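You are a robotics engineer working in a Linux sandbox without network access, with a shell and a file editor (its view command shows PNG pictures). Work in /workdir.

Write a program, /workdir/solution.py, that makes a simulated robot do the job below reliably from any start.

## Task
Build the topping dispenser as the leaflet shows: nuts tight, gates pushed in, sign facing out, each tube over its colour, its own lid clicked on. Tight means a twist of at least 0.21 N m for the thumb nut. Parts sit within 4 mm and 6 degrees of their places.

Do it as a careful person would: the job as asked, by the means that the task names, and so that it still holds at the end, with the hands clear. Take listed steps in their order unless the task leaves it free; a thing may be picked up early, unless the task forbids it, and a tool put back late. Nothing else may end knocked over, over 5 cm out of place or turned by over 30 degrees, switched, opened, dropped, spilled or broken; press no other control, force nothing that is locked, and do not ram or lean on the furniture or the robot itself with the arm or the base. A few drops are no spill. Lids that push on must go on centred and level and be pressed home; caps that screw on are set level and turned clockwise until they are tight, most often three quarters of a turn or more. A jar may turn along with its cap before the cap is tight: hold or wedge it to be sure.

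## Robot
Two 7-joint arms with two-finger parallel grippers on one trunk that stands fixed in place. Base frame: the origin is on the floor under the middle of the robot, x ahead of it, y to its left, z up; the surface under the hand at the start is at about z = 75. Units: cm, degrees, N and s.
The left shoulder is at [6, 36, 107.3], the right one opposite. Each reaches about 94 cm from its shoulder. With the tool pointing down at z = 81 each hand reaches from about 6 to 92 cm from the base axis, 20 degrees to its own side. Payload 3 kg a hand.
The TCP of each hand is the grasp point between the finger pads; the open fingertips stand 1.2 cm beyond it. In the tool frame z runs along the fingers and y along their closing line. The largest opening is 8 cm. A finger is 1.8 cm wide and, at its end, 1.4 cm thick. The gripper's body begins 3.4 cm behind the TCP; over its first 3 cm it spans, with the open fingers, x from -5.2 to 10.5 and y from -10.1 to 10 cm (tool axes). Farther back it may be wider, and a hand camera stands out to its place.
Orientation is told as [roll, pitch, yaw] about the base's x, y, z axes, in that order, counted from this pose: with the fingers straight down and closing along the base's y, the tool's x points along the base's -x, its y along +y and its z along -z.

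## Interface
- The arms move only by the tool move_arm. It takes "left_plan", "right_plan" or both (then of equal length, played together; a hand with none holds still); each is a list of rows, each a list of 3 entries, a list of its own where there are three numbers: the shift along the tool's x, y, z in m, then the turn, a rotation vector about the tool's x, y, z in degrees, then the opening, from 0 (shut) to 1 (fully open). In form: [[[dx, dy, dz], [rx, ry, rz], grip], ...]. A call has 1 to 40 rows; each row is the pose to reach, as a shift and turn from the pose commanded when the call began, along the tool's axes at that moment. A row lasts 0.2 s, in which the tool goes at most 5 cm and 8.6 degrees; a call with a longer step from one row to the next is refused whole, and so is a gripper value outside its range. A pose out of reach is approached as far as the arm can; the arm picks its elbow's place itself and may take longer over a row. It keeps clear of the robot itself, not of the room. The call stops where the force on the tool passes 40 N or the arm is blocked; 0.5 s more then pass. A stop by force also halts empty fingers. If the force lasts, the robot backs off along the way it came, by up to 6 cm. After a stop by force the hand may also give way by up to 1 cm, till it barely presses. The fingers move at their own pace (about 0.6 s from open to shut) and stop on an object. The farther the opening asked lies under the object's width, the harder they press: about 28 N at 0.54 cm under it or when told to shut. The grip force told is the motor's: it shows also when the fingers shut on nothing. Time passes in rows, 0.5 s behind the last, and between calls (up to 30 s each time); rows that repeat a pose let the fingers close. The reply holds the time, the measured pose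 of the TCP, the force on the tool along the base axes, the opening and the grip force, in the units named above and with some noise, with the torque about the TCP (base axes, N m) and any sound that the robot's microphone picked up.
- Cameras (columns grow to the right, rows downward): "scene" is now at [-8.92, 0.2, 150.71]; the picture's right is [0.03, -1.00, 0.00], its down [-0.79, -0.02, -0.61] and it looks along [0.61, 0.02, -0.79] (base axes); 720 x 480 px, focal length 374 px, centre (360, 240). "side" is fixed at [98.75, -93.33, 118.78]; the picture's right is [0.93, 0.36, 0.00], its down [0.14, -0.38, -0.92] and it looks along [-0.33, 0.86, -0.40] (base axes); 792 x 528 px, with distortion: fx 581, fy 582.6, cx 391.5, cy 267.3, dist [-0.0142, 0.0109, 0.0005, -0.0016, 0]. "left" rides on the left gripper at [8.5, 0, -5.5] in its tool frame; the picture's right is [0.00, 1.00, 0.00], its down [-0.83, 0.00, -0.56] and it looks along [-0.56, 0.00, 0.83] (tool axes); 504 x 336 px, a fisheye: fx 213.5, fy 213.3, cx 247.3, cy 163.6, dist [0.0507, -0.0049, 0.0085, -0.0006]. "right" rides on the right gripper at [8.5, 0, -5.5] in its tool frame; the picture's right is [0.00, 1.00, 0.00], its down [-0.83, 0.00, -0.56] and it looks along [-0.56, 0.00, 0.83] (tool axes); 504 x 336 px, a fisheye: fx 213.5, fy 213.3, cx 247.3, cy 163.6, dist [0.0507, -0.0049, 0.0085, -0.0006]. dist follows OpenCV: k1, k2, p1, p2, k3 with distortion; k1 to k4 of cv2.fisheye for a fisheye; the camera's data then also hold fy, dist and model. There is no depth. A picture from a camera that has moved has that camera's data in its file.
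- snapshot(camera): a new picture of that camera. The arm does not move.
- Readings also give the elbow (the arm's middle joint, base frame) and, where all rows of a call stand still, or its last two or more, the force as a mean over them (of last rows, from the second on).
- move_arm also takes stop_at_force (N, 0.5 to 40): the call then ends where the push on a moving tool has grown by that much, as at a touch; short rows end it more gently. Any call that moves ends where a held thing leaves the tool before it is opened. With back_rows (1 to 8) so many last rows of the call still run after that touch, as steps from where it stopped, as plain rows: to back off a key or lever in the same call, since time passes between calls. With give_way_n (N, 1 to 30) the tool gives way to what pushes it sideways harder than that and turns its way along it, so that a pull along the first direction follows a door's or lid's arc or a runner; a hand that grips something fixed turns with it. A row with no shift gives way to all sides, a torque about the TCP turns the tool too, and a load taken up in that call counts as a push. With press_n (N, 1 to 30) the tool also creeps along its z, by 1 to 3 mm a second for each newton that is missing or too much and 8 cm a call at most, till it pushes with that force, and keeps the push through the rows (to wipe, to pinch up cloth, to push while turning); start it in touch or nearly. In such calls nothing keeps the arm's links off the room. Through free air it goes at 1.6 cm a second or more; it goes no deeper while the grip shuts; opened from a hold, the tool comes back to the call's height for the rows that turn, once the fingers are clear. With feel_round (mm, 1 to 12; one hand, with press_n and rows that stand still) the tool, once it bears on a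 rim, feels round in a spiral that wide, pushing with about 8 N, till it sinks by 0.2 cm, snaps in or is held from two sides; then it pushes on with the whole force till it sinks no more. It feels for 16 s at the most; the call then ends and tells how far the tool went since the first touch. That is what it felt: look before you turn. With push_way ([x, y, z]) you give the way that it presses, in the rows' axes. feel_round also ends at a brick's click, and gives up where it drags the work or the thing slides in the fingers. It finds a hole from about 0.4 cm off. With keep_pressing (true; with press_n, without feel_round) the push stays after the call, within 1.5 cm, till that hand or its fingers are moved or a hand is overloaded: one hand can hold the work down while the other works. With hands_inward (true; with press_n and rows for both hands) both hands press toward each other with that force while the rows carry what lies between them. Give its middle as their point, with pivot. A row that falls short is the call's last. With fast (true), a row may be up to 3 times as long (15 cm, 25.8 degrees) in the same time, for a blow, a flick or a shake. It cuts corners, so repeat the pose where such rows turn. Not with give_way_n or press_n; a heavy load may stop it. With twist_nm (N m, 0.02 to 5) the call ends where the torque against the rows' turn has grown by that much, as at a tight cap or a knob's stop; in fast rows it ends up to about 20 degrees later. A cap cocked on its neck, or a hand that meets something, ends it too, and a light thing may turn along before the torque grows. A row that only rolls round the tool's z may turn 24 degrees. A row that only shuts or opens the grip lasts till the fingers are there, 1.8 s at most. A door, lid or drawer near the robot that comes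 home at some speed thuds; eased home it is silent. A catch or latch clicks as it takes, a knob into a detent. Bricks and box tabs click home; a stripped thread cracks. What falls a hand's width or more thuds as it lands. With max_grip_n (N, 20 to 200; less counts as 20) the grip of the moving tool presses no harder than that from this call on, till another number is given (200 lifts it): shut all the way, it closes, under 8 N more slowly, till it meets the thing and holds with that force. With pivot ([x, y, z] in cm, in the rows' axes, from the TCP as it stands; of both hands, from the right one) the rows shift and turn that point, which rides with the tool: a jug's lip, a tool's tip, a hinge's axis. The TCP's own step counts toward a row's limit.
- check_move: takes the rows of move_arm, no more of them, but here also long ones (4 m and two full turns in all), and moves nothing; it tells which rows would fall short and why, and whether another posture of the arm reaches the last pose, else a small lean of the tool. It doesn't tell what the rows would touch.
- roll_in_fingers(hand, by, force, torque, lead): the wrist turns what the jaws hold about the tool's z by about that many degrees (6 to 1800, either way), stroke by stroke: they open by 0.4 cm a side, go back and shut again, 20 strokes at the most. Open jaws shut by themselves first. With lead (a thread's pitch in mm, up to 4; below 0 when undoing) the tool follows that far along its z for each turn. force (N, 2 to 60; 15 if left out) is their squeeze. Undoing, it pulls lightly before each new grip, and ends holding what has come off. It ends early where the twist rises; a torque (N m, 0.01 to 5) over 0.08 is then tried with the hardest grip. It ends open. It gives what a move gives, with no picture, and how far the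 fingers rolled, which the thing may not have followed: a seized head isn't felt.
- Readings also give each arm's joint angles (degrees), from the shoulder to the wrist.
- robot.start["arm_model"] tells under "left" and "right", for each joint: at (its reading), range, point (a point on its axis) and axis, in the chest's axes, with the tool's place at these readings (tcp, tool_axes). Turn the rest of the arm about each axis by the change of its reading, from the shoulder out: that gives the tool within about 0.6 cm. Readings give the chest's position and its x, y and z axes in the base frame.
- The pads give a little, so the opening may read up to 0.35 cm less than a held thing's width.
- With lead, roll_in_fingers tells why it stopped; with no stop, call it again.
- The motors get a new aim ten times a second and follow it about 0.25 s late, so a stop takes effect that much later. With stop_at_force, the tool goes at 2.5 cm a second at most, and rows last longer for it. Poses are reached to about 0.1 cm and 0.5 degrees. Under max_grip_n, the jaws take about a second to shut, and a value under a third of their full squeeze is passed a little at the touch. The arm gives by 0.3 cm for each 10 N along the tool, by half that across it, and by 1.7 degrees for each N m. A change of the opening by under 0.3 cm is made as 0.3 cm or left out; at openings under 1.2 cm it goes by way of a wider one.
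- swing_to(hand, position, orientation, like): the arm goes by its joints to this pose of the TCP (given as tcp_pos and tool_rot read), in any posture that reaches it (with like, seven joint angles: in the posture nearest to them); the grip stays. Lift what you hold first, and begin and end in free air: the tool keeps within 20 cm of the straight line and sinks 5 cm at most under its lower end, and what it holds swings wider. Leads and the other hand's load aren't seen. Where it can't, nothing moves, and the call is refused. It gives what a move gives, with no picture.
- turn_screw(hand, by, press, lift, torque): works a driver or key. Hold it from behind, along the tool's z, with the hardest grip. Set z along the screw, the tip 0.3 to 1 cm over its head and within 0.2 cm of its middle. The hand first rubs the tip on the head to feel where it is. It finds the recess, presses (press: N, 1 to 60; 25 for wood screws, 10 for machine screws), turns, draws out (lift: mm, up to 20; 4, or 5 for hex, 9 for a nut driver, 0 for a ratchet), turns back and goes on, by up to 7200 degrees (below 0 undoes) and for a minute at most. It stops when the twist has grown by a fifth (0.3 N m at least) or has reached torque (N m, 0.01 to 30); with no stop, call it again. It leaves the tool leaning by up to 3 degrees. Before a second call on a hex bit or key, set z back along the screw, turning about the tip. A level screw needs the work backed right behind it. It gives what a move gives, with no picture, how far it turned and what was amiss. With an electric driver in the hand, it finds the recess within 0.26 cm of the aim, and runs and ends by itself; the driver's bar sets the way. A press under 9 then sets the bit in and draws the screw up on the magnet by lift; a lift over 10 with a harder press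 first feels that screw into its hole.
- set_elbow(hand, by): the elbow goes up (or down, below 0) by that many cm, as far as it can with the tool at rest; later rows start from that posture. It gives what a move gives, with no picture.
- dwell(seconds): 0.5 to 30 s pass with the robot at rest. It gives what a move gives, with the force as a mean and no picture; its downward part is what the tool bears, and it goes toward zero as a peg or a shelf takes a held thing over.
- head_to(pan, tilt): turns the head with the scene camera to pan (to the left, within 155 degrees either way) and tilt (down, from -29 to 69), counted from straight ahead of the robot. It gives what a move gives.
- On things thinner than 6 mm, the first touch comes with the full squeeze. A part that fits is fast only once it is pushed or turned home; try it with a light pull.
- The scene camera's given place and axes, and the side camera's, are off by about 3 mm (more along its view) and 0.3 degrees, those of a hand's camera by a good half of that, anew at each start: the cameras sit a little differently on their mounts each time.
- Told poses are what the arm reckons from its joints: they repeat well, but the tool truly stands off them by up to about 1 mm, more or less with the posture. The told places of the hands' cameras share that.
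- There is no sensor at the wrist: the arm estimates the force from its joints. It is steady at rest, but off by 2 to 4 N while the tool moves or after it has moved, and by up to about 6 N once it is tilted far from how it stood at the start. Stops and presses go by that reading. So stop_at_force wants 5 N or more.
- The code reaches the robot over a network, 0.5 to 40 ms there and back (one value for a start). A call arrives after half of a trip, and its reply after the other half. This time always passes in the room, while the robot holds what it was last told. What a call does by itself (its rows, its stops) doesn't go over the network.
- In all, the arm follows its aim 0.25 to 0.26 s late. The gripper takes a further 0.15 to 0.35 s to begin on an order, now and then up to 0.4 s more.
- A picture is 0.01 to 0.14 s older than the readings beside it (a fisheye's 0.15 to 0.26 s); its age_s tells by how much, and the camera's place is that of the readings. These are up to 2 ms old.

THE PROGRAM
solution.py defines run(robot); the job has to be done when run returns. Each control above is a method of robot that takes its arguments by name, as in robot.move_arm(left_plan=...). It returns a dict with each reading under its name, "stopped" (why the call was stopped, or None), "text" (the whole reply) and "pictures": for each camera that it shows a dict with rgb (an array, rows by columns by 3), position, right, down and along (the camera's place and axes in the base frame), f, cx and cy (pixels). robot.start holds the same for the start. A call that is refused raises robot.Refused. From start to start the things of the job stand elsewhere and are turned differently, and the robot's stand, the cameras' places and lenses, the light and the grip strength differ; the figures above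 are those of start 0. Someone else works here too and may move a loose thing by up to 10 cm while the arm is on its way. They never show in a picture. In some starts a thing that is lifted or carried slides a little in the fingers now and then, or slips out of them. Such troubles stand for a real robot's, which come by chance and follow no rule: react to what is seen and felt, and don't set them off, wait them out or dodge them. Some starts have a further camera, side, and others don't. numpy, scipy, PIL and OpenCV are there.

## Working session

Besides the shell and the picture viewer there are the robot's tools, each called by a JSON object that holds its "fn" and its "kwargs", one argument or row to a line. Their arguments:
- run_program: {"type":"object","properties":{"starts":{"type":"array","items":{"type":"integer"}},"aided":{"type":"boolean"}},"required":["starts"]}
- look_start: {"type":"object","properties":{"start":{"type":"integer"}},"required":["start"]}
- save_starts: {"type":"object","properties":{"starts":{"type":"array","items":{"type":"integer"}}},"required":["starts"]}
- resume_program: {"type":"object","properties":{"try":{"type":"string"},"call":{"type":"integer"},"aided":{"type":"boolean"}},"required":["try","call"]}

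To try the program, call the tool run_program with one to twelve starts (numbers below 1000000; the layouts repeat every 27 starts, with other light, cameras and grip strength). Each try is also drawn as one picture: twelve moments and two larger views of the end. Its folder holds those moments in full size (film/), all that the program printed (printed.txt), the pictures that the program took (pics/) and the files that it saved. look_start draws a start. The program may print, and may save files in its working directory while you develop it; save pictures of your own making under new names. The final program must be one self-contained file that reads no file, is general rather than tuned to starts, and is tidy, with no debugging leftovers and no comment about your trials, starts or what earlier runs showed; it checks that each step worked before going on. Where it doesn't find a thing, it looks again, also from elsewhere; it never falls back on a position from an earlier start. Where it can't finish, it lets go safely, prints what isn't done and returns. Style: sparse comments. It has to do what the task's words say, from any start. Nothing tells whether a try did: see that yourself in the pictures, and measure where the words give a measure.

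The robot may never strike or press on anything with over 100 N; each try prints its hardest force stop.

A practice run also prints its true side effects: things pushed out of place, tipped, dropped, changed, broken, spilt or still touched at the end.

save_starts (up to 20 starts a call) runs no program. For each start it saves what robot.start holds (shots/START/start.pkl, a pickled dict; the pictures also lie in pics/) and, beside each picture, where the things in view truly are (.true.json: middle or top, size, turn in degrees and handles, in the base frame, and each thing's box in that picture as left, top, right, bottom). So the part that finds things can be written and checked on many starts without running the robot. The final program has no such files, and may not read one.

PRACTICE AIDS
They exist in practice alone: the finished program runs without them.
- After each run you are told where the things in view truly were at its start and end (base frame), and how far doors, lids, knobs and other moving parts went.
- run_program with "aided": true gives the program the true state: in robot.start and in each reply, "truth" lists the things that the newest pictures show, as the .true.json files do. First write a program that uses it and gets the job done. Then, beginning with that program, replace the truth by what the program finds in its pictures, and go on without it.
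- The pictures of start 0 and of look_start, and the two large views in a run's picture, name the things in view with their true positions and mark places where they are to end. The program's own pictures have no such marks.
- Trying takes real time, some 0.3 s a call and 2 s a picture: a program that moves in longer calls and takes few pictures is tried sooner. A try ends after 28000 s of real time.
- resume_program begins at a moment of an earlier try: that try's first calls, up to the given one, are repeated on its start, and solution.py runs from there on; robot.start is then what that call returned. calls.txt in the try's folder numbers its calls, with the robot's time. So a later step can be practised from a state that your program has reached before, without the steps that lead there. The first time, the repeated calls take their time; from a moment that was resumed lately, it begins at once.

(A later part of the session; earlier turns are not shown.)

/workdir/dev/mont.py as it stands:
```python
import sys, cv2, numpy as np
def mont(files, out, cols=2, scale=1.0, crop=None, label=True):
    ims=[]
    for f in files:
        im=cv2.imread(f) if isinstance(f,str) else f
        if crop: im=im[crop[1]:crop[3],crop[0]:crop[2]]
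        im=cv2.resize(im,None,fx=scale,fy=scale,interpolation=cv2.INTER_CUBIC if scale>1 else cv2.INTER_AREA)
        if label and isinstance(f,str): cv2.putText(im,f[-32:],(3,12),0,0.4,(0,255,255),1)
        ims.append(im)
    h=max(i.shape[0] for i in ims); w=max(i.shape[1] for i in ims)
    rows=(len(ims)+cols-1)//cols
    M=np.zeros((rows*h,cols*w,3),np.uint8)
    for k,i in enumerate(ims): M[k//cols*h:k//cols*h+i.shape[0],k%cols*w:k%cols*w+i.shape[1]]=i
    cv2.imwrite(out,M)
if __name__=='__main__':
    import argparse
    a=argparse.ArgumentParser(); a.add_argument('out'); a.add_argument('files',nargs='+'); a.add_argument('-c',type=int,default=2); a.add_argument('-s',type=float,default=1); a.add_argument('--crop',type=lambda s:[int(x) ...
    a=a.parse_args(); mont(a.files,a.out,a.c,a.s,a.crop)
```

View /workdir/view/a.png

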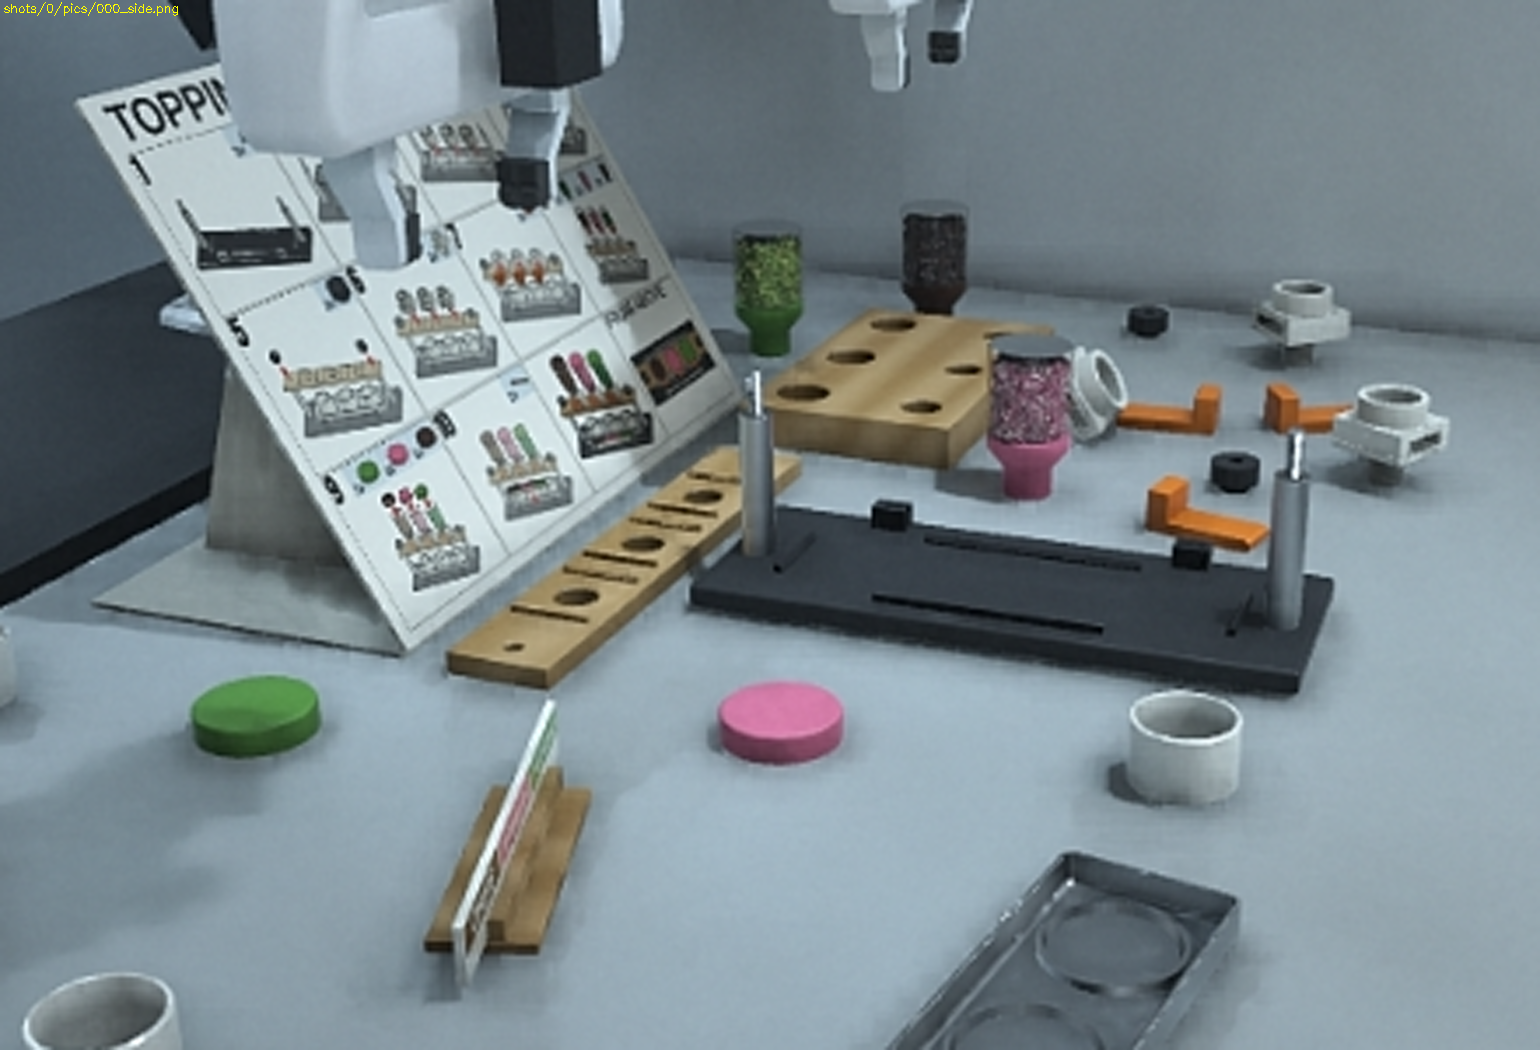

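View /workdir/view/b.png

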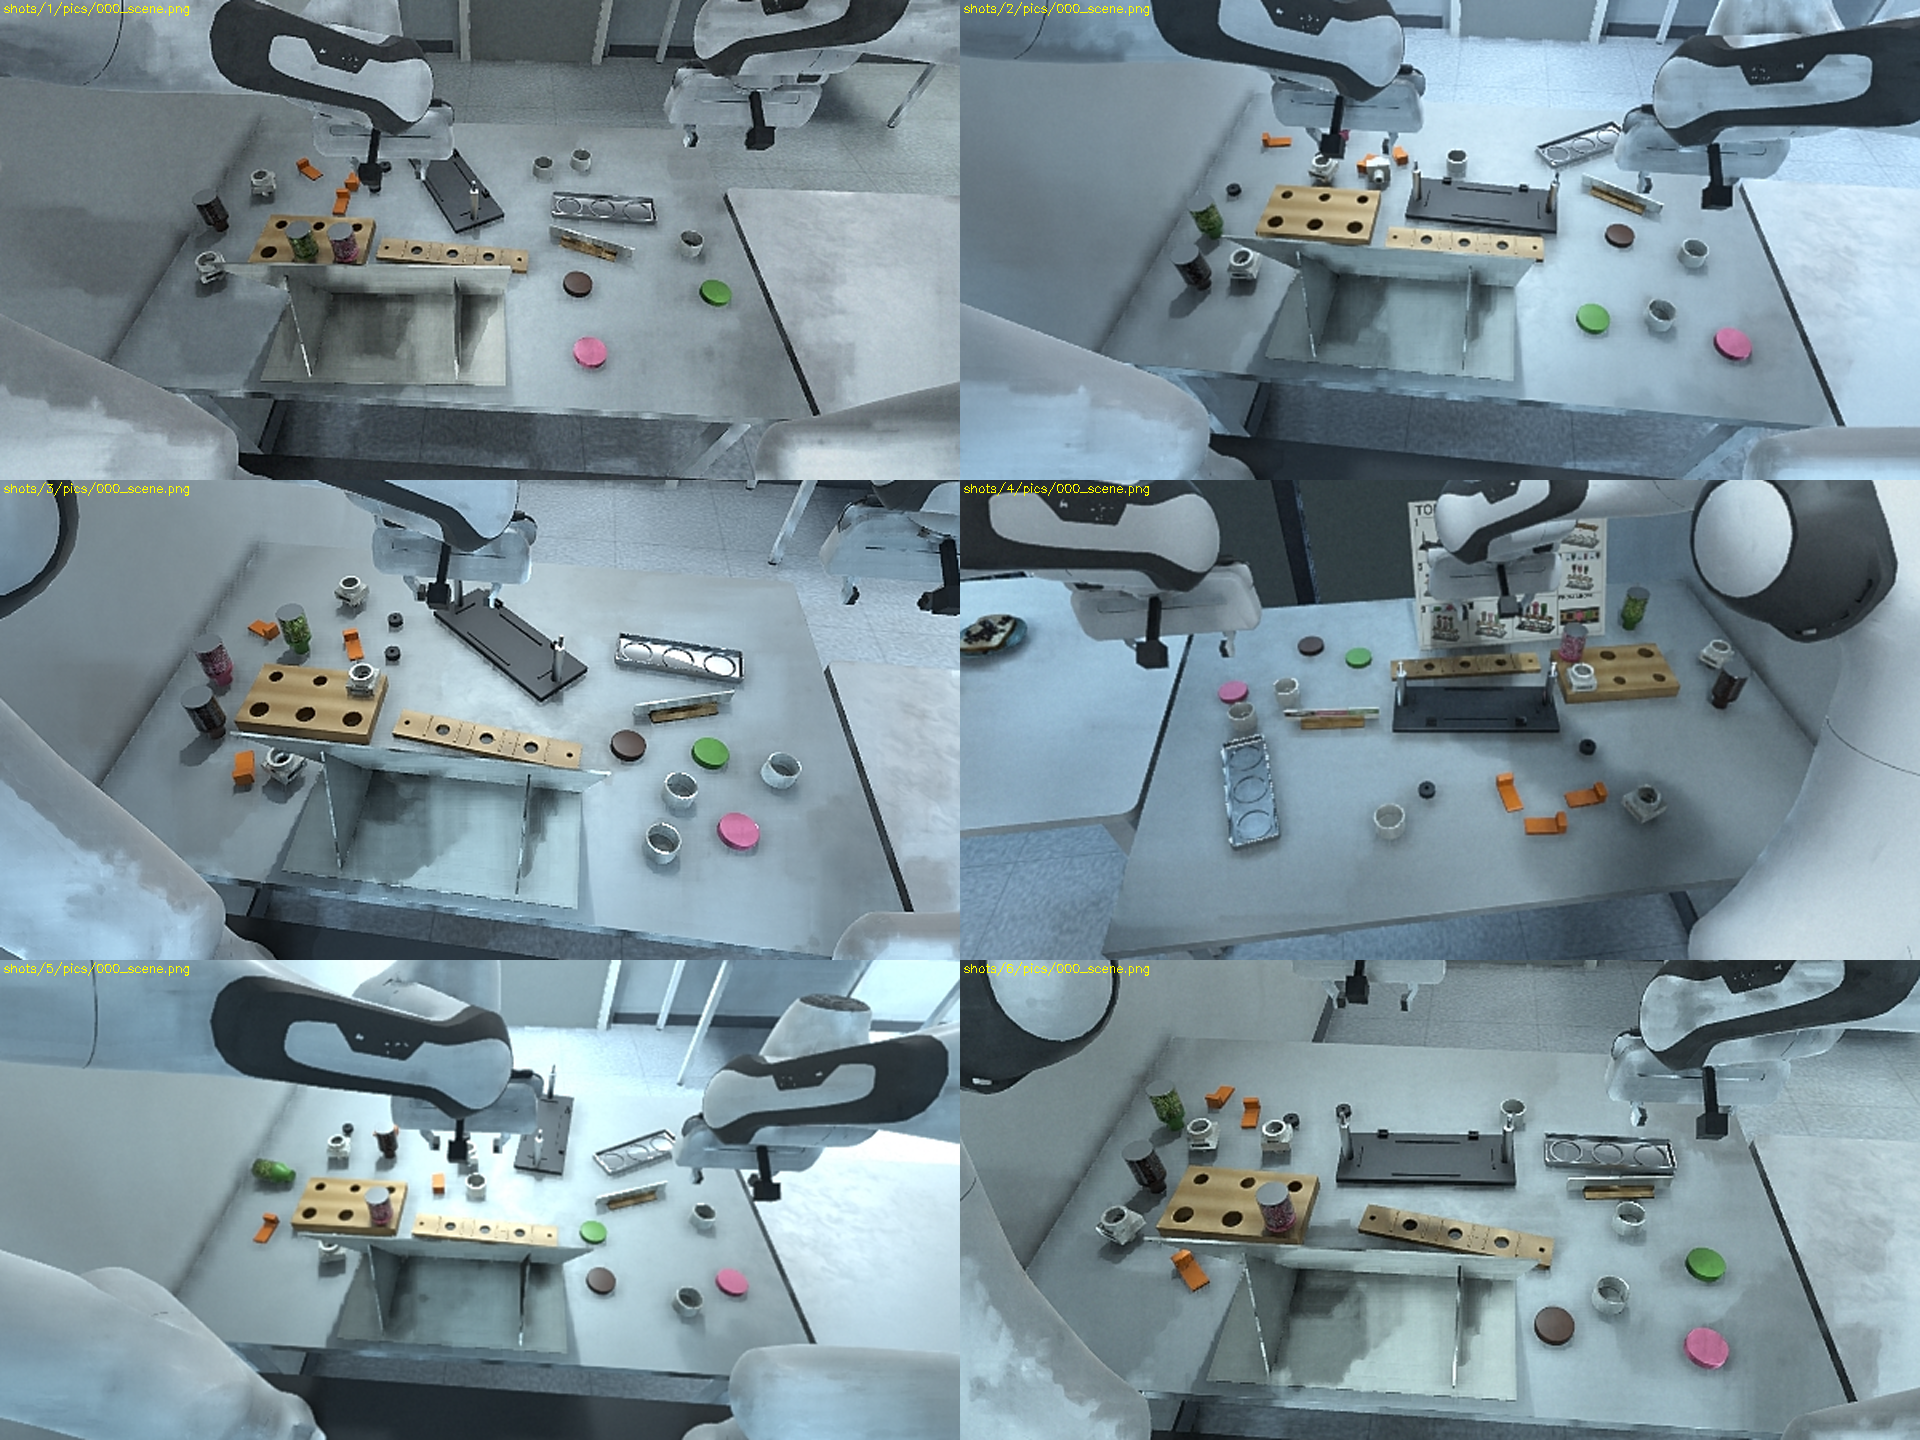

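```bash
cd /workdir && cat > dev/survey.py <<'E'
import json,glob,pickle,sys
for s in range(0,29):
    th=[]
    for f in sorted(glob.glob(f'shots/{s}/pics/*.true.json')):
        for t in json.load(open(f))['things']:
            if not any(u['name']==t['name'] and u.get('centre')==t.get('centre') for u in th): th.append(t)
    d=pickle.load(open(f'shots/{s}/start.pkl','rb'))
    print('---',s,list(d['pictures']),d['left_tcp_pos'],d['right_tcp_pos'],d['chest position'],d['head pan, tilt'],len(th))
    th.sort(key=lambda t:t['name'])
    ab={'dispenser stand':'ST','crumb tray':'TR','dispenser bridge':'BR','topping sign':'SG','topping cup':'c','valve body':'v','slide gate':'g'}
    print(' '.join(f"{ab.get(t['name'],t['name'][:3])}({t['centre'][0]:.0f},{t['centre'][1]:.0f},{t['centre'][2]:.1f}|{t['yaw']:.0f}{'' if t['tilt']==0 else ' T%d'%t['tilt']})" for t in th))
E
python3 dev/survey.py
```

```text
--- 0 ['scene', 'right', 'left', 'side'] [58.6, 18.63, 99.85] [58.85, -30.78, 102.2] [-0.0, -0.01, 107.29] [1.6, 52.3] 16
cho(50,47,79.6|102) TR(83,-37,75.8|-98) BR(50,-2,75.8|90) ST(71,-0,80.9|-179) pis(41,37,79.6|-9) g(72,31,76.3|95) g(78,13,76.3|-102) g(81,34,76.3|-59) spr(66,16,79.6|-163) c(27,-28,76.6|-10) c(54,-49,76.6|108) c(83,-15,76.6|-126) SG(60,-32,76.9|109) v(66,28,77.3|3 T57) v(77,48,77.7|-47) v(86,26,77.7|61)
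--- 1 ['scene', 'right', 'left', 'side'] [50.3, 17.93, 103.85] [56.55, -33.41, 107.1] [0.01, -0.01, 107.29] [2.9, 48.6] 16
cho(64,62,79.6|114) TR(74,-23,75.8|87) BR(58,10,75.8|86) ST(81,12,80.9|29) pis(55,39,80.3|90) g(72,37,76.3|91) g(84,48,76.3|142) g(81,36,76.3|-86) spr(55,31,80.3|90) c(63,-40,76.6|-9) c(87,-10,76.6|-156) c(91,-19,76.6|-106) SG(62,-19,76.9|70) v(76,56,77.7|18) v(50,57,77.7|-54) v(94,33,77.7|-155)
--- 2 ['scene', 'right', 'left', 'side'] [48.7, 19.12, 106.09] [46.27, -26.89, 103.8] [-0.01, 0.02, 107.31] [5.8, 50.1] 16
cho(43,52,79.6|-75) TR(92,-24,75.8|122) BR(58,3,75.8|90) ST(69,-0,80.9|87) pis(56,54,79.6|82) g(80,27,76.3|-102) g(86,50,76.3|-169) g(84,20,76.3|-64) spr(90,35,79.6|-22) c(58,-42,76.6|-127) c(82,6,76.6|-176) c(43,-32,76.6|101) SG(74,-30,76.9|62) v(76,23,77.4|-170 T90) v(46,44,77.7|92) v(75,36,77.7|-105)
--- 3 ['scene', 'right', 'left', 'side'] [53.36, 13.39, 102.63] [54.95, -40.99, 106.38] [-0.0, 0.01, 107.3] [7.9, 51.0] 16
cho(46,54,79.6|-83) TR(74,-25,75.8|-96) BR(50,8,75.8|83) ST(75,8,80.9|48) pis(68,47,79.6|-106) g(70,37,76.3|116) g(40,47,76.3|-66) g(72,56,76.3|-27) spr(58,58,79.6|71) c(50,-39,76.6|88) c(34,-19,76.6|21) c(43,-22,76.6|-149) SG(62,-24,76.9|108) v(58,31,78.3|90) v(39,39,77.7|153) v(83,41,77.7|-113)
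--- 4 ['scene', 'right', 'left', 'side'] [50.84, 23.66, 107.36] [65.4, -18.93, 100.03] [0.0, -0.0, 107.29] [-7.2, 47.3] 16
cho(63,-66,79.6|19) TR(53,24,75.8|11) BR(81,-18,75.8|-92) ST(68,-18,80.9|-97) pis(91,-58,79.6|-17) g(46,-20,76.3|97) g(40,-24,76.3|-6) g(44,-33,76.3|4) spr(78,-40,80.3|-92) c(70,27,76.6|-10) c(43,1,76.6|-96) c(76,19,76.6|176) SG(68,10,76.9|-94) v(70,-39,78.3|-92) v(75,-70,77.7|34) v(40,-41,77.7|21)
--- 5 ['scene', 'right', 'left', 'side'] [40.54, 6.26, 107.93] [43.86, -35.77, 100.22] [-0.0, -0.0, 107.29] [3.9, 50.4] 16
cho(73,30,79.6|26) TR(77,-34,75.8|-61) BR(49,4,75.8|87) ST(84,-10,80.9|-9) pis(62,55,77.5|167 T90) g(63,16,76.3|-81) g(81,32,76.3|-6) g(46,52,76.3|82) spr(50,26,80.3|90) c(34,-36,76.6|26) c(56,-44,76.6|150) c(62,7,76.6|-176) SG(62,-29,76.9|110) v(71,9,77.7|-178) v(71,42,77.7|8) v(41,34,77.7|-163)
--- 6 ['scene', 'right', 'left', 'side'] [66.18, 14.9, 107.29] [50.89, -25.86, 101.38] [0.0, 0.0, 107.31] [3.9, 50.2] 16
cho(57,54,79.6|79) TR(71,-25,75.8|90) BR(50,2,75.8|80) ST(67,8,80.9|92) pis(73,57,79.6|-131) g(40,42,76.3|134) g(77,43,76.3|97) g(82,51,76.3|-99) spr(49,30,80.3|88) c(40,-22,76.6|85) c(54,-26,76.6|148) c(80,-8,76.6|-154) SG(62,-26,76.9|95) v(68,35,77.7|-171) v(68,49,77.7|-82) v(46,55,77.7|67)
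--- 7 ['scene', 'right', 'left', 'side'] [56.28, 15.24, 100.01] [60.88, -31.92, 101.64] [0.0, 0.02, 107.3] [-15.7, 49.8] 16
cho(88,-59,79.6|-13) TR(46,2,75.8|-118) BR(75,-23,75.8|-90) ST(63,-21,80.9|-88) pis(69,-75,79.6|-40) g(52,-75,76.3|-88) g(51,-29,76.3|-111) g(47,-59,76.3|-142) spr(44,-48,79.6|83) c(53,20,76.6|-110) c(75,1,76.6|148) c(50,-16,76.6|103) SG(64,8,76.9|-85) v(66,-46,78.3|-89) v(56,-48,77.7|-25) v(87,-71,77.7|108)
--- 8 ['scene', 'right', 'left', 'side'] [48.92, 23.43, 105.1] [46.55, -26.15, 108.38] [-0.01, 0.02, 107.31] [6.8, 51.7] 16
cho(72,42,79.6|-63) TR(86,-24,75.8|-89) BR(50,8,75.8|86) ST(63,7,80.9|91) pis(70,52,79.6|166) g(86,3,76.3|-117) g(81,19,76.3|103) g(87,34,76.3|148) spr(54,33,80.3|89) c(47,-41,76.6|25) c(77,-2,76.6|-151) c(34,-13,76.6|115) SG(60,-21,76.9|62) v(34,47,77.7|122) v(83,54,77.7|-89) v(45,42,77.7|157)
--- 9 ['scene', 'right', 'left', 'side'] [58.25, 17.93, 105.87] [53.05, -29.95, 106.59] [-0.01, 0.0, 107.29] [-11.0, 49.3] 16
cho(52,-76,79.6|-169) TR(45,5,75.8|165) BR(71,-24,75.8|-93) ST(57,-19,80.9|-90) pis(74,-72,79.6|-97) g(55,-53,76.3|-80) g(39,-34,76.3|-113) g(48,-63,76.3|153) spr(75,-46,80.3|-90) c(70,23,76.6|-87) c(76,30,76.6|176) c(43,-18,76.6|-82) SG(65,7,76.9|-89) v(41,-56,77.7|-177) v(62,-77,77.7|157) v(53,-42,77.7|96)
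--- 10 ['scene', 'right', 'left', 'side'] [55.1, 14.96, 99.49] [45.08, -27.31, 105.24] [-0.0, -0.01, 107.3] [5.6, 50.5] 16
cho(50,61,79.6|16) TR(83,-14,75.8|-119) BR(50,8,75.8|90) ST(63,7,80.9|80) pis(70,34,79.6|-69) g(80,29,76.3|-125) g(38,47,76.3|-149) g(83,15,76.3|87) spr(50,31,80.3|90) c(60,-37,76.6|-138) c(55,-19,76.6|55) c(52,-28,76.6|173) SG(65,-23,76.9|98) v(73,48,77.7|-49) v(58,57,77.7|177) v(65,48,77.7|-3)
--- 11 ['scene', 'right', 'left', 'side'] [57.59, 14.05, 100.64] [59.31, -34.77, 107.0] [-0.0, -0.01, 107.29] [0.5, 47.7] 16
cho(57,42,80.3|86) TR(89,-34,75.8|-77) BR(55,3,75.8|90) ST(67,5,80.9|88) pis(42,38,79.6|130) g(88,26,76.3|73) g(81,51,76.3|153) g(49,48,76.3|-174) spr(56,26,80.3|86) c(42,-19,76.6|3) c(56,-37,76.6|-31) c(65,-16,76.6|90) SG(68,-28,76.9|117) v(79,3,77.7|-28) v(83,38,77.7|-18) v(73,56,77.7|142)
--- 12 ['scene', 'right', 'left', 'side'] [51.9, 22.01, 108.95] [51.05, -21.5, 105.22] [-0.01, 0.01, 107.29] [3.7, 50.9] 16
cho(78,60,79.6|-55) TR(80,-29,75.8|-117) BR(53,10,75.8|89) ST(65,8,80.9|90) pis(50,39,80.3|90) g(79,24,76.3|32) g(79,49,76.3|-89) g(66,46,76.3|168) spr(37,41,79.6|115) c(77,-10,76.6|22) c(46,-28,76.6|-70) c(31,-18,76.6|22) SG(56,-21,76.9|85) v(50,56,77.4|12 T55) v(32,51,77.7|-108) v(76,11,77.7|20)
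--- 13 ['scene', 'right', 'left', 'side'] [60.45, 23.37, 106.09] [52.3, -32.9, 109.6] [-0.01, 0.01, 107.3] [6.1, 51.4] 16
cho(64,30,79.6|81) TR(70,-24,75.8|97) BR(61,3,75.8|-179) ST(74,18,80.9|-178) pis(80,45,79.6|176) g(49,24,76.3|-68) g(49,60,76.3|48) g(70,50,76.3|99) spr(50,31,80.3|90) c(52,-40,76.6|66) c(45,-20,76.6|30) c(82,-9,76.6|-13) SG(60,-23,76.9|87) v(67,42,77.7|8) v(79,59,77.7|21) v(38,48,77.7|-28)
--- 14 ['scene', 'right', 'left', 'side'] [51.52, 13.11, 110.31] [52.43, -23.9, 101.83] [-0.01, 0.02, 107.29] [7.5, 50.1] 16
cho(51,48,80.3|93) TR(79,-20,75.8|163) BR(49,8,75.8|87) ST(84,10,80.9|155) pis(51,40,80.3|93) g(71,55,76.3|89) g(62,57,76.3|-124) g(82,46,76.3|112) spr(87,36,79.6|-12) c(48,-32,76.6|96) c(51,-44,76.6|96) c(48,-12,76.6|-21) SG(60,-24,76.9|84) v(77,39,77.7|126) v(39,51,77.7|-84) v(59,48,78.3|93)
--- 15 ['scene', 'right', 'left', 'side'] [65.02, 12.25, 100.98] [55.31, -42.8, 106.11] [0.0, 0.01, 107.28] [-1.2, 48.1] 16
cho(60,49,79.6|-18) TR(79,-38,75.8|-86) BR(52,-10,75.8|90) ST(81,-5,80.9|43) pis(79,33,79.6|-70) g(68,16,76.3|-88) g(37,31,76.3|122) g(37,42,76.3|-9) spr(65,25,79.6|-120) c(55,-37,76.6|4) c(50,-46,76.6|61) c(61,-4,76.6|-3) SG(64,-33,76.9|63) v(82,18,77.7|115) v(81,44,77.7|-138) v(58,38,78.3|90)
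--- 16 ['scene', 'right', 'left', 'side'] [67.45, 17.01, 104.32] [48.84, -27.88, 108.31] [-0.01, -0.0, 107.29] [4.1, 51.5] 16
cho(71,30,79.6|90) TR(83,-14,75.8|-7) BR(50,8,75.8|90) ST(61,7,80.9|87) pis(89,21,79.6|56) g(68,39,76.3|126) g(91,43,76.3|-149) g(80,51,76.3|-28) spr(51,30,80.3|93) c(79,-30,76.6|-176) c(31,-17,76.6|-118) c(44,-26,76.6|153) SG(61,-22,76.9|91) v(40,42,77.7|-135) v(92,30,77.7|-136) v(56,55,77.7|174)
--- 17 ['scene', 'right', 'left', 'side'] [62.68, 29.68, 109.8] [63.01, -26.44, 106.27] [-0.0, 0.0, 107.3] [2.8, 48.5] 16
cho(66,-54,79.6|-114) TR(43,35,75.8|69) BR(76,-2,75.8|-85) ST(62,-5,80.9|-95) pis(52,-27,79.6|25) g(50,-10,76.3|-171) g(42,-40,76.3|8) g(51,-46,76.3|103) spr(90,-41,79.6|146) c(50,17,76.6|-92) c(89,33,76.6|-176) c(46,1,76.6|58) SG(58,29,76.9|-117) v(34,-8,77.7|102) v(59,-42,77.7|-58) v(74,-53,77.7|-92)
--- 18 ['scene', 'right', 'left', 'side'] [58.88, 14.64, 107.49] [55.04, -39.95, 103.28] [-0.01, 0.0, 107.29] [4.6, 50.2] 16
cho(50,48,80.3|90) TR(78,-21,75.8|-32) BR(51,10,75.8|95) ST(75,5,80.9|37) pis(41,50,79.6|86) g(86,52,76.3|69) g(77,40,76.3|-87) g(76,54,76.3|-177) spr(44,41,79.6|100) c(38,-36,76.6|131) c(48,-26,76.6|66) c(52,-12,76.6|7) SG(61,-26,76.9|100) v(75,28,77.7|-74) v(52,57,77.7|55) v(58,48,78.3|90)
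--- 19 ['scene', 'right', 'left', 'side'] [59.04, 17.75, 105.26] [57.46, -38.02, 109.31] [0.02, 0.01, 107.3] [7.9, 52.3] 16
cho(38,55,79.6|163) TR(82,-17,75.8|165) BR(47,8,75.8|92) ST(66,9,80.9|95) pis(50,39,80.3|90) g(83,27,76.3|-168) g(82,36,76.3|177) g(81,45,76.3|-170) spr(39,40,79.6|-120) c(54,-36,76.6|-153) c(46,-23,76.6|62) c(41,-14,76.6|133) SG(61,-19,76.9|95) v(63,62,77.7|100) v(70,54,77.7|176) v(58,48,78.3|90)
--- 20 ['scene', 'right', 'left', 'side'] [40.63, 5.83, 105.52] [45.67, -34.87, 109.3] [-0.01, 0.01, 107.3] [4.0, 51.2] 16
cho(48,59,79.6|-172) TR(86,-11,75.8|-5) BR(50,9,75.8|90) ST(62,6,80.9|86) pis(40,41,79.6|118) g(66,61,76.3|-81) g(83,34,76.3|165) g(70,41,76.3|-134) spr(50,31,80.3|90) c(51,-16,76.6|160) c(60,-45,76.6|173) c(32,-37,76.6|137) SG(64,-22,76.9|110) v(58,31,78.3|90) v(79,23,77.7|-106) v(70,50,77.7|60)
--- 21 ['scene', 'right', 'left', 'side'] [48.79, 26.39, 101.3] [57.13, -20.84, 109.67] [0.0, 0.0, 107.3] [9.5, 50.6] 16
cho(47,60,79.6|159) TR(80,-26,75.8|-83) BR(50,8,75.8|90) ST(65,8,80.9|90) pis(38,51,79.6|87) g(56,15,76.3|179) g(91,30,76.3|176) g(77,43,76.3|-116) spr(37,41,79.6|162) c(34,-20,76.6|138) c(53,-21,76.6|-11) c(88,6,76.6|-8) SG(65,-27,76.9|121) v(85,18,77.7|165) v(65,58,77.7|56) v(70,35,77.4|-127 T90)
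--- 22 ['scene', 'right', 'left', 'side'] [64.65, 11.23, 100.55] [51.74, -35.17, 104.81] [-0.01, 0.01, 107.29] [6.2, 49.4] 16
cho(73,30,79.6|-67) TR(89,-20,75.8|-101) BR(49,4,75.8|90) ST(73,4,80.9|-172) pis(48,60,79.6|-127) g(59,19,76.3|3) g(74,20,76.3|-35) g(72,59,76.3|40) spr(50,39,80.3|159 T1) c(55,-37,76.6|26) c(36,-22,76.6|-126) c(53,-24,76.6|7) SG(65,-16,76.9|114) v(76,39,77.7|122) v(39,44,77.7|-92) v(67,42,77.7|-180)
--- 23 ['scene', 'right', 'left', 'side'] [56.44, 13.72, 99.64] [49.26, -22.68, 103.27] [-0.0, 0.01, 107.3] [-13.5, 47.9] 16
cho(80,-68,79.6|41) TR(48,14,75.8|99) BR(75,-22,75.8|-84) ST(62,-24,80.9|-89) pis(51,-71,79.6|165) g(41,-39,76.3|91) g(58,-72,76.3|-173) g(56,-61,76.3|125) spr(86,-54,79.6|38) c(48,-15,76.6|-81) c(87,2,76.6|-171) c(72,28,76.6|-2) SG(68,7,76.9|-97) v(60,-47,77.7|-38) v(68,-54,78.3|-90) v(70,-70,77.7|-51)
--- 24 ['scene', 'right', 'left', 'side'] [54.59, 21.14, 101.94] [49.54, -26.7, 105.57] [-0.01, -0.01, 107.32] [3.0, 50.2] 16
cho(43,51,79.6|-177) TR(77,-17,75.8|144) BR(49,4,75.8|93) ST(74,9,80.9|143) pis(39,42,79.6|136) g(73,37,76.3|92) g(75,44,76.3|127) g(68,30,76.3|-69) spr(50,31,80.3|90) c(58,-39,76.6|101) c(40,-12,76.6|-73) c(48,-20,76.6|-51) SG(56,-23,76.9|105) v(66,53,77.7|-86) v(62,61,77.7|-148) v(84,56,77.7|71)
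--- 25 ['scene', 'right', 'left', 'side'] [64.86, 13.5, 99.98] [43.94, -30.12, 100.69] [0.01, 0.0, 107.29] [-4.5, 50.7] 16
cho(74,38,79.6|-103) TR(77,-27,75.8|0) BR(50,-10,75.8|89) ST(82,-6,80.9|-32) pis(50,31,80.3|88) g(59,52,76.3|149) g(31,26,76.3|-124) g(83,28,76.3|177) spr(50,23,80.3|88) c(60,-4,76.6|-86) c(50,-35,76.6|-18) c(74,-37,76.6|-26) SG(59,-30,76.9|93) v(87,15,77.7|-45) v(40,44,77.7|102) v(61,12,77.7|-178)
--- 26 ['scene', 'right', 'left', 'side'] [64.06, 25.83, 103.87] [52.13, -25.64, 102.42] [0.0, 0.0, 107.31] [-3.0, 51.6] 16
cho(50,13,79.6|36) TR(82,-43,75.8|-74) BR(84,-8,75.8|99) ST(64,-3,80.9|88) pis(41,33,79.6|46) g(76,39,76.3|59) g(60,49,76.3|-159) g(69,30,76.3|-30) spr(31,36,79.6|-119) c(50,-36,76.6|85) c(49,4,76.6|81) c(50,-8,76.6|136) SG(66,-32,76.9|122) v(58,22,78.3|85) v(76,24,77.7|84) v(87,38,77.7|97)
--- 27 ['scene', 'right', 'left', 'side'] [40.6, 6.09, 110.13] [54.93, -30.57, 99.66] [-0.0, -0.01, 107.3] [-1.0, 50.9] 16
cho(50,47,79.6|102) TR(83,-37,75.8|-98) BR(50,-2,75.8|90) ST(71,-0,80.9|-179) pis(41,37,79.6|-9) g(72,31,76.3|95) g(78,13,76.3|-102) g(81,34,76.3|-59) spr(67,16,79.6|-163) c(27,-28,76.6|-10) c(54,-49,76.6|108) c(83,-15,76.6|-126) SG(60,-32,76.9|108) v(66,28,77.3|3 T57) v(77,48,77.7|-47) v(86,26,77.7|61)
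--- 28 ['scene', 'right', 'left', 'side'] [63.36, 16.29, 102.79] [53.6, -32.95, 108.12] [0.0, -0.01, 107.31] [8.5, 49.5] 16
cho(64,62,79.6|114) TR(74,-23,75.8|87) BR(58,10,75.8|86) ST(81,12,80.9|29) pis(55,39,80.3|90) g(72,37,76.3|91) g(84,48,76.3|142) g(81,36,76.3|-86) spr(55,31,80.3|90) c(63,-40,76.6|-9) c(87,-10,76.6|-156) c(91,-19,76.6|-106) SG(62,-19,76.9|70) v(76,56,77.7|18) v(50,57,77.7|-54) v(94,33,77.7|-155)
```

```bash
cd /workdir && cat > dev/ortho0.py <<'E'
import pickle,cv2,numpy as np,sys
sys.path.insert(0,'dev')
from mont import mont
def ortho(p,z=75,x0=10,x1=110,y0=-85,y1=75,s=4):
    X,Y=np.meshgrid(np.arange(x1,x0,-1/s),np.arange(y1,y0,-1/s),indexing='ij')
    P=np.stack([X,Y,np.full_like(X,z)],-1)-p['position']
    u=P@p['right']/(P@p['along'])*p['f']+p['cx']; v=P@p['down']/(P@p['along'])*p['f']+p['cy']
    return cv2.remap(p['rgb'][...,::-1].copy(),u.astype('f4'),v.astype('f4'),cv2.INTER_CUBIC)
for k in range(3):
    ims=[]
    for s in range(9*k,9*k+9):
        d=pickle.load(open(f'shots/{s}/start.pkl','rb'))
        o=ortho(d['pictures']['scene']); cv2.putText(o,str(s),(5,25),0,1,(0,255,255),2); ims.append(o)
    mont(ims,f'view/o{k}.png',3)
E
python3 dev/ortho0.py
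```

```text
(no output)
```

View /workdir/view/o1.png

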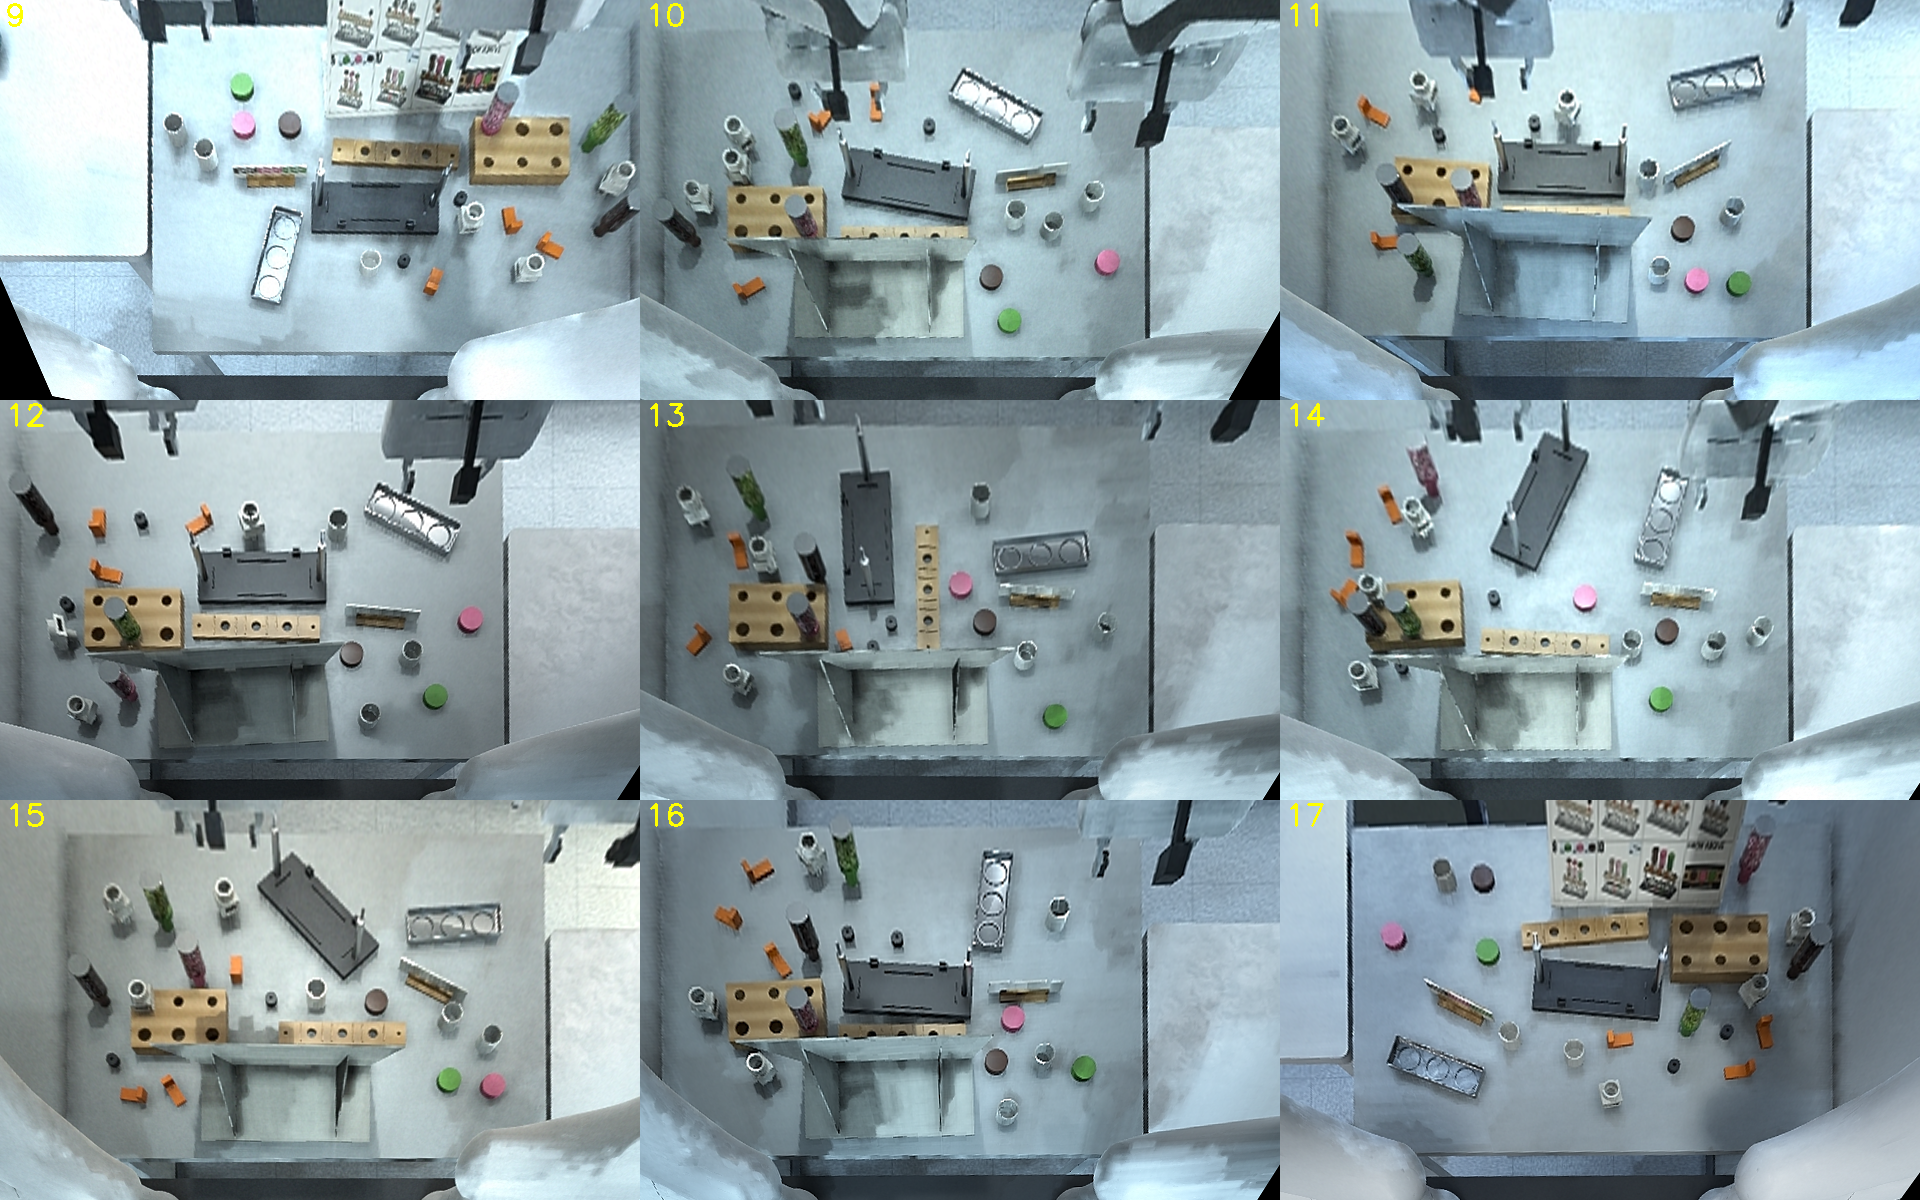

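View /workdir/view/o2.png

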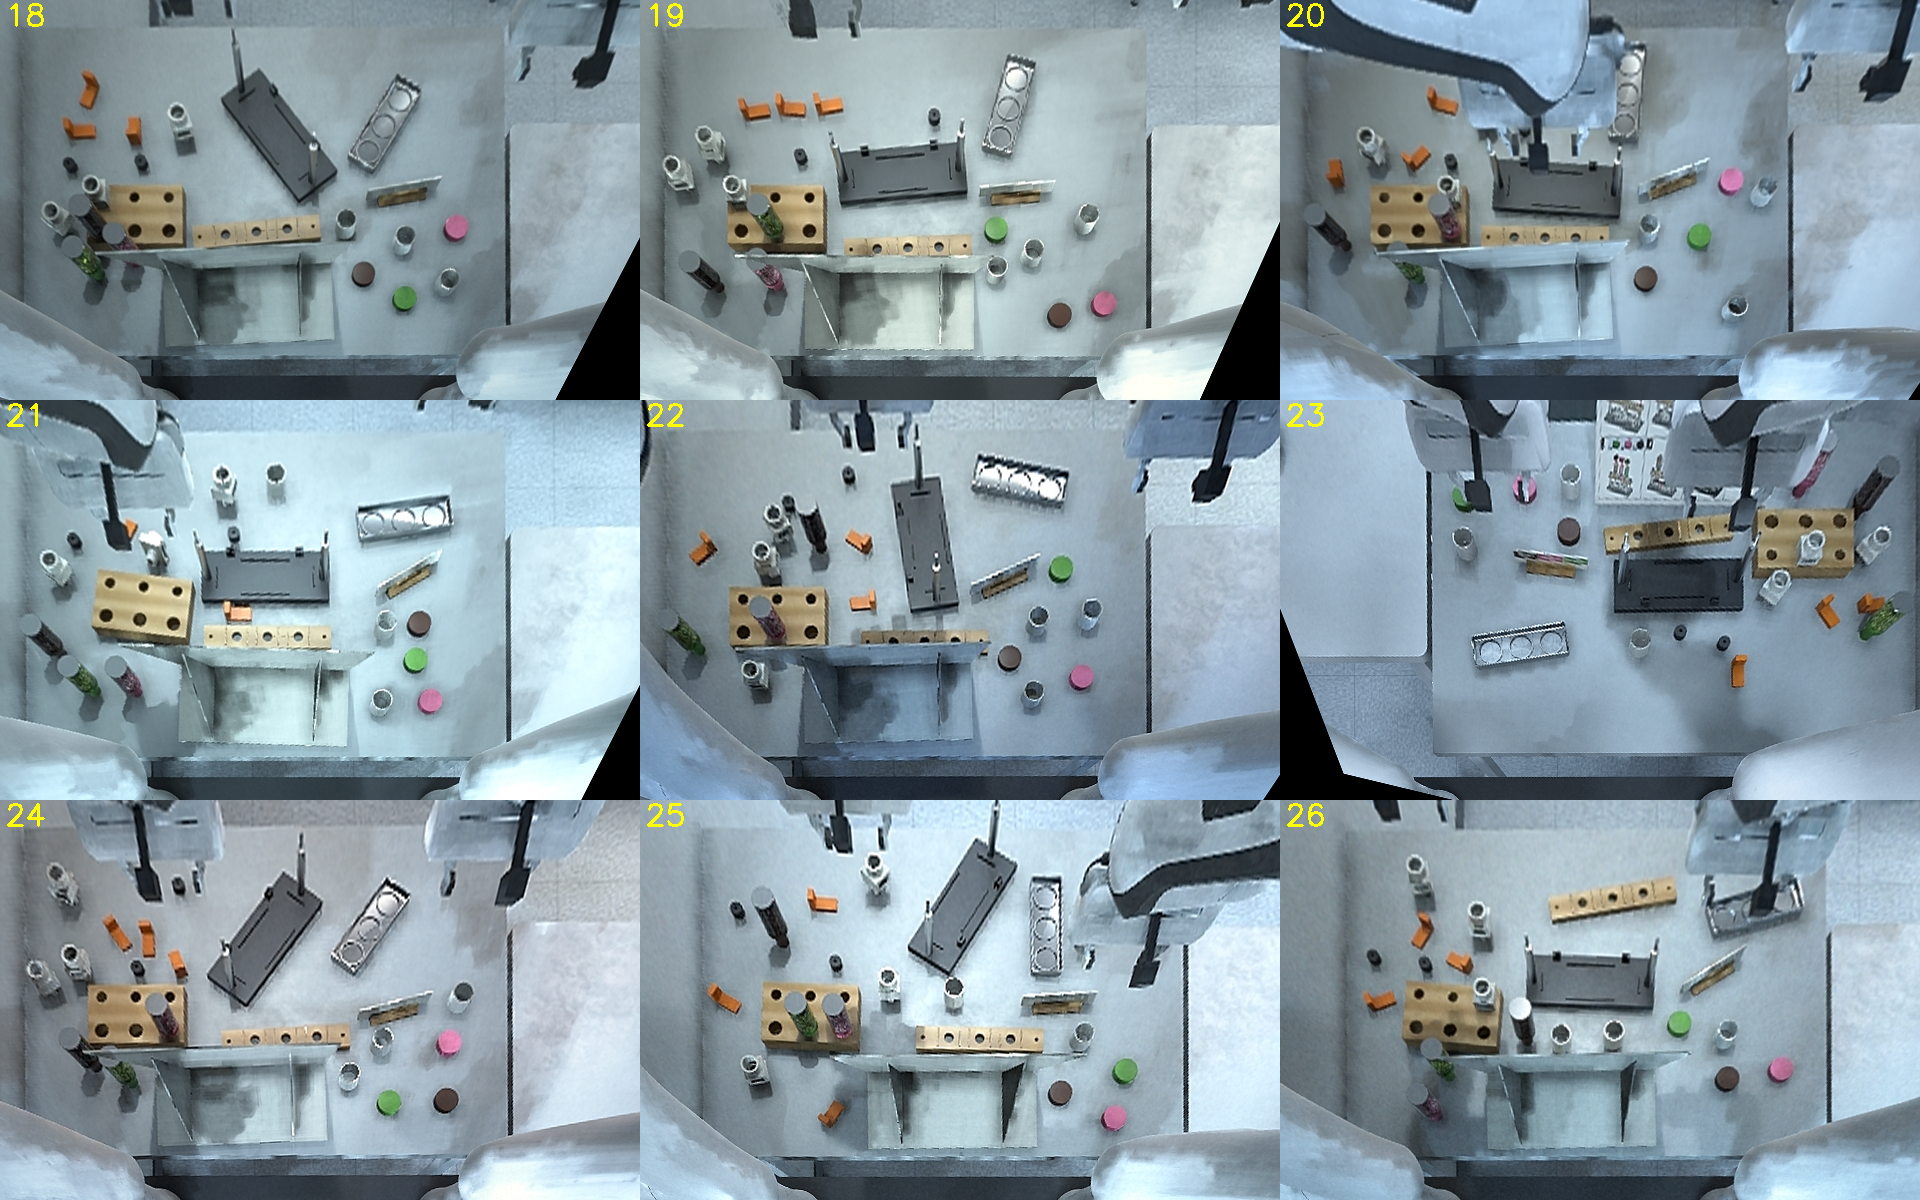

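```bash
cd /workdir && cat > dev/base0.py <<'E'
import numpy as np, cv2, pickle, time
from scipy.spatial.transform import Rotation as Rot
R0=np.diag([-1.,1,-1])
def rpy(r,p,y): return Rot.from_euler('xyz',[r,p,y],degrees=True).as_matrix()@R0
CAMP=np.array([8.5,0,-5.5]); a=np.radians(34.2)
CAMR=np.array([[0,1,0],[-np.cos(a),0,-np.sin(a)],[-np.sin(a),0,np.cos(a)]]).T
class B:
    def __init__(s,robot):
        s.r=robot; s.last=robot.start; s.g={h:min(1,robot.start[h+'_finger_gap']/8) if robot.start[h+'_grasp_force']<3 else 0 for h in('left','right')}; s.n=0
    def pose(s,h): return np.array(s.last[h+'_tcp_pos']),rpy(*s.last[h+'_tool_rot'])
    def show(s,h,tag=''):
        l=s.last; print(tag,'t',l['clock'],l[h+'_tcp_pos'],l[h+'_tool_rot'],'F',l[h+'_contact_force'],'T',l[h+'_ft_torque'],'gap',l[h+'_finger_gap'],l[h+'_grasp_force'],'stop',l['stopped'],'pics',list(l.get('pictures',{})))
    def go(s,h,p=None,R=None,g=None,step=4.,hold=0,**kw):
        while True:
            p0,Ra=s.pose(h); p1=p0 if p is None else np.array(p,float); R1=Ra if R is None else R
            if g is not None: s.g[h]=g
            d=Ra.T@(p1-p0); w=Rot.from_matrix(Ra.T@R1).as_rotvec(degrees=True)
            n=max(1,int(np.ceil(max(np.linalg.norm(d)/step,np.linalg.norm(w)/8))))
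            rows=[[(d*k/n/100).tolist(),(w*k/n).tolist(),s.g[h]] for k in range(1,min(n,40)+1)]
            rows=(rows+[rows[-1]]*hold)[:40]
            s.last=s.r.move_arm(**{h+'_plan':rows},**kw)
            if n<=40 or s.last['stopped']: break
        s.show(h); return s.last
    def camto(s,h,c,R,**kw): return s.go(h,np.array(c)-R@CAMP,R,**kw)
    def snap(s,c):
        r=s.r.snapshot(camera=c); return r['pictures'][c]
E
cat dev/base0.py > solution.py; cat >> solution.py <<'E'
def run(robot):
    b=B(robot); t=time.time()
    print([m for m in dir(robot) if not m.startswith('_')])
    b.go('left',[50,45,112]); print(b.last['text'], b.last.keys(), time.time()-t)
    R=rpy(0,-25,0)
    b.camto('right',[66,-14,108],R); b.snap('right'); print(time.time()-t)
    for y in (-2,-14,-26):
        b.camto('right',[73,y,103],R); b.snap('right')
    b.camto('right',[60,-26,110],R)
    b.go('right',[45,-55,112],rpy(0,0,0))
    r=robot.head_to(pan=-8,tilt=35); print(r['text'],list(r['pictures']))
    b.snap('scene')
    print(robot.check_move(right_plan=[[[-0.6,0,0],[0,0,0],1]]))
    print(robot.check_move(right_plan=[[[0,0,0],[0,0,170],1]]))
    print(robot.check_move(right_plan=[[[0,0,0.05],[0,0,0],1]]))
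E
```

```text
(no output)
```

{"fn": "look_start", "kwargs": {
  "start": 17
}}

```text
clock: 0.0
left_tcp_pos: [62.68, 29.68, 109.8]
left_tool_rot: [0.0, -0.1, 0.0]
left_contact_force: [0.0, 0.0, 0.0]
left_ft_torque: [0.0, 0.0, 0.0]
left_finger_gap: 8.0
left_grasp_force: 0.1
left_joint angles: [2.8, 2.7, 3.6, 111.1, -0.2, 66.1, 6.5]
left_elbow: [15.69, 35.01, 138.5]
right_tcp_pos: [63.01, -26.44, 106.27]
right_tool_rot: [0.0, 0.0, -0.1]
right_contact_force: [0.0, 0.0, 0.0]
right_ft_torque: [0.0, 0.0, 0.0]
right_finger_gap: 8.0
right_grasp_force: 0.1
right_joint angles: [4.7, 5.6, 5.0, 112.7, -0.5, 61.7, 10.0]
right_elbow: [17.2, -34.4, 137.9]
chest position: [-0.0, 0.0, 107.3]
chest axes: [[1.0, -0.0002, 0.0], [0.0002, 1.0, 0.0], [0.0, 0.0, 1.0]]
head pan, tilt: [2.8, 48.5]
pictures: runs/003_start17/pics/000_scene.png, runs/003_start17/pics/000_right.png, runs/003_start17/pics/000_left.png, runs/003_start17/pics/000_side.png
```

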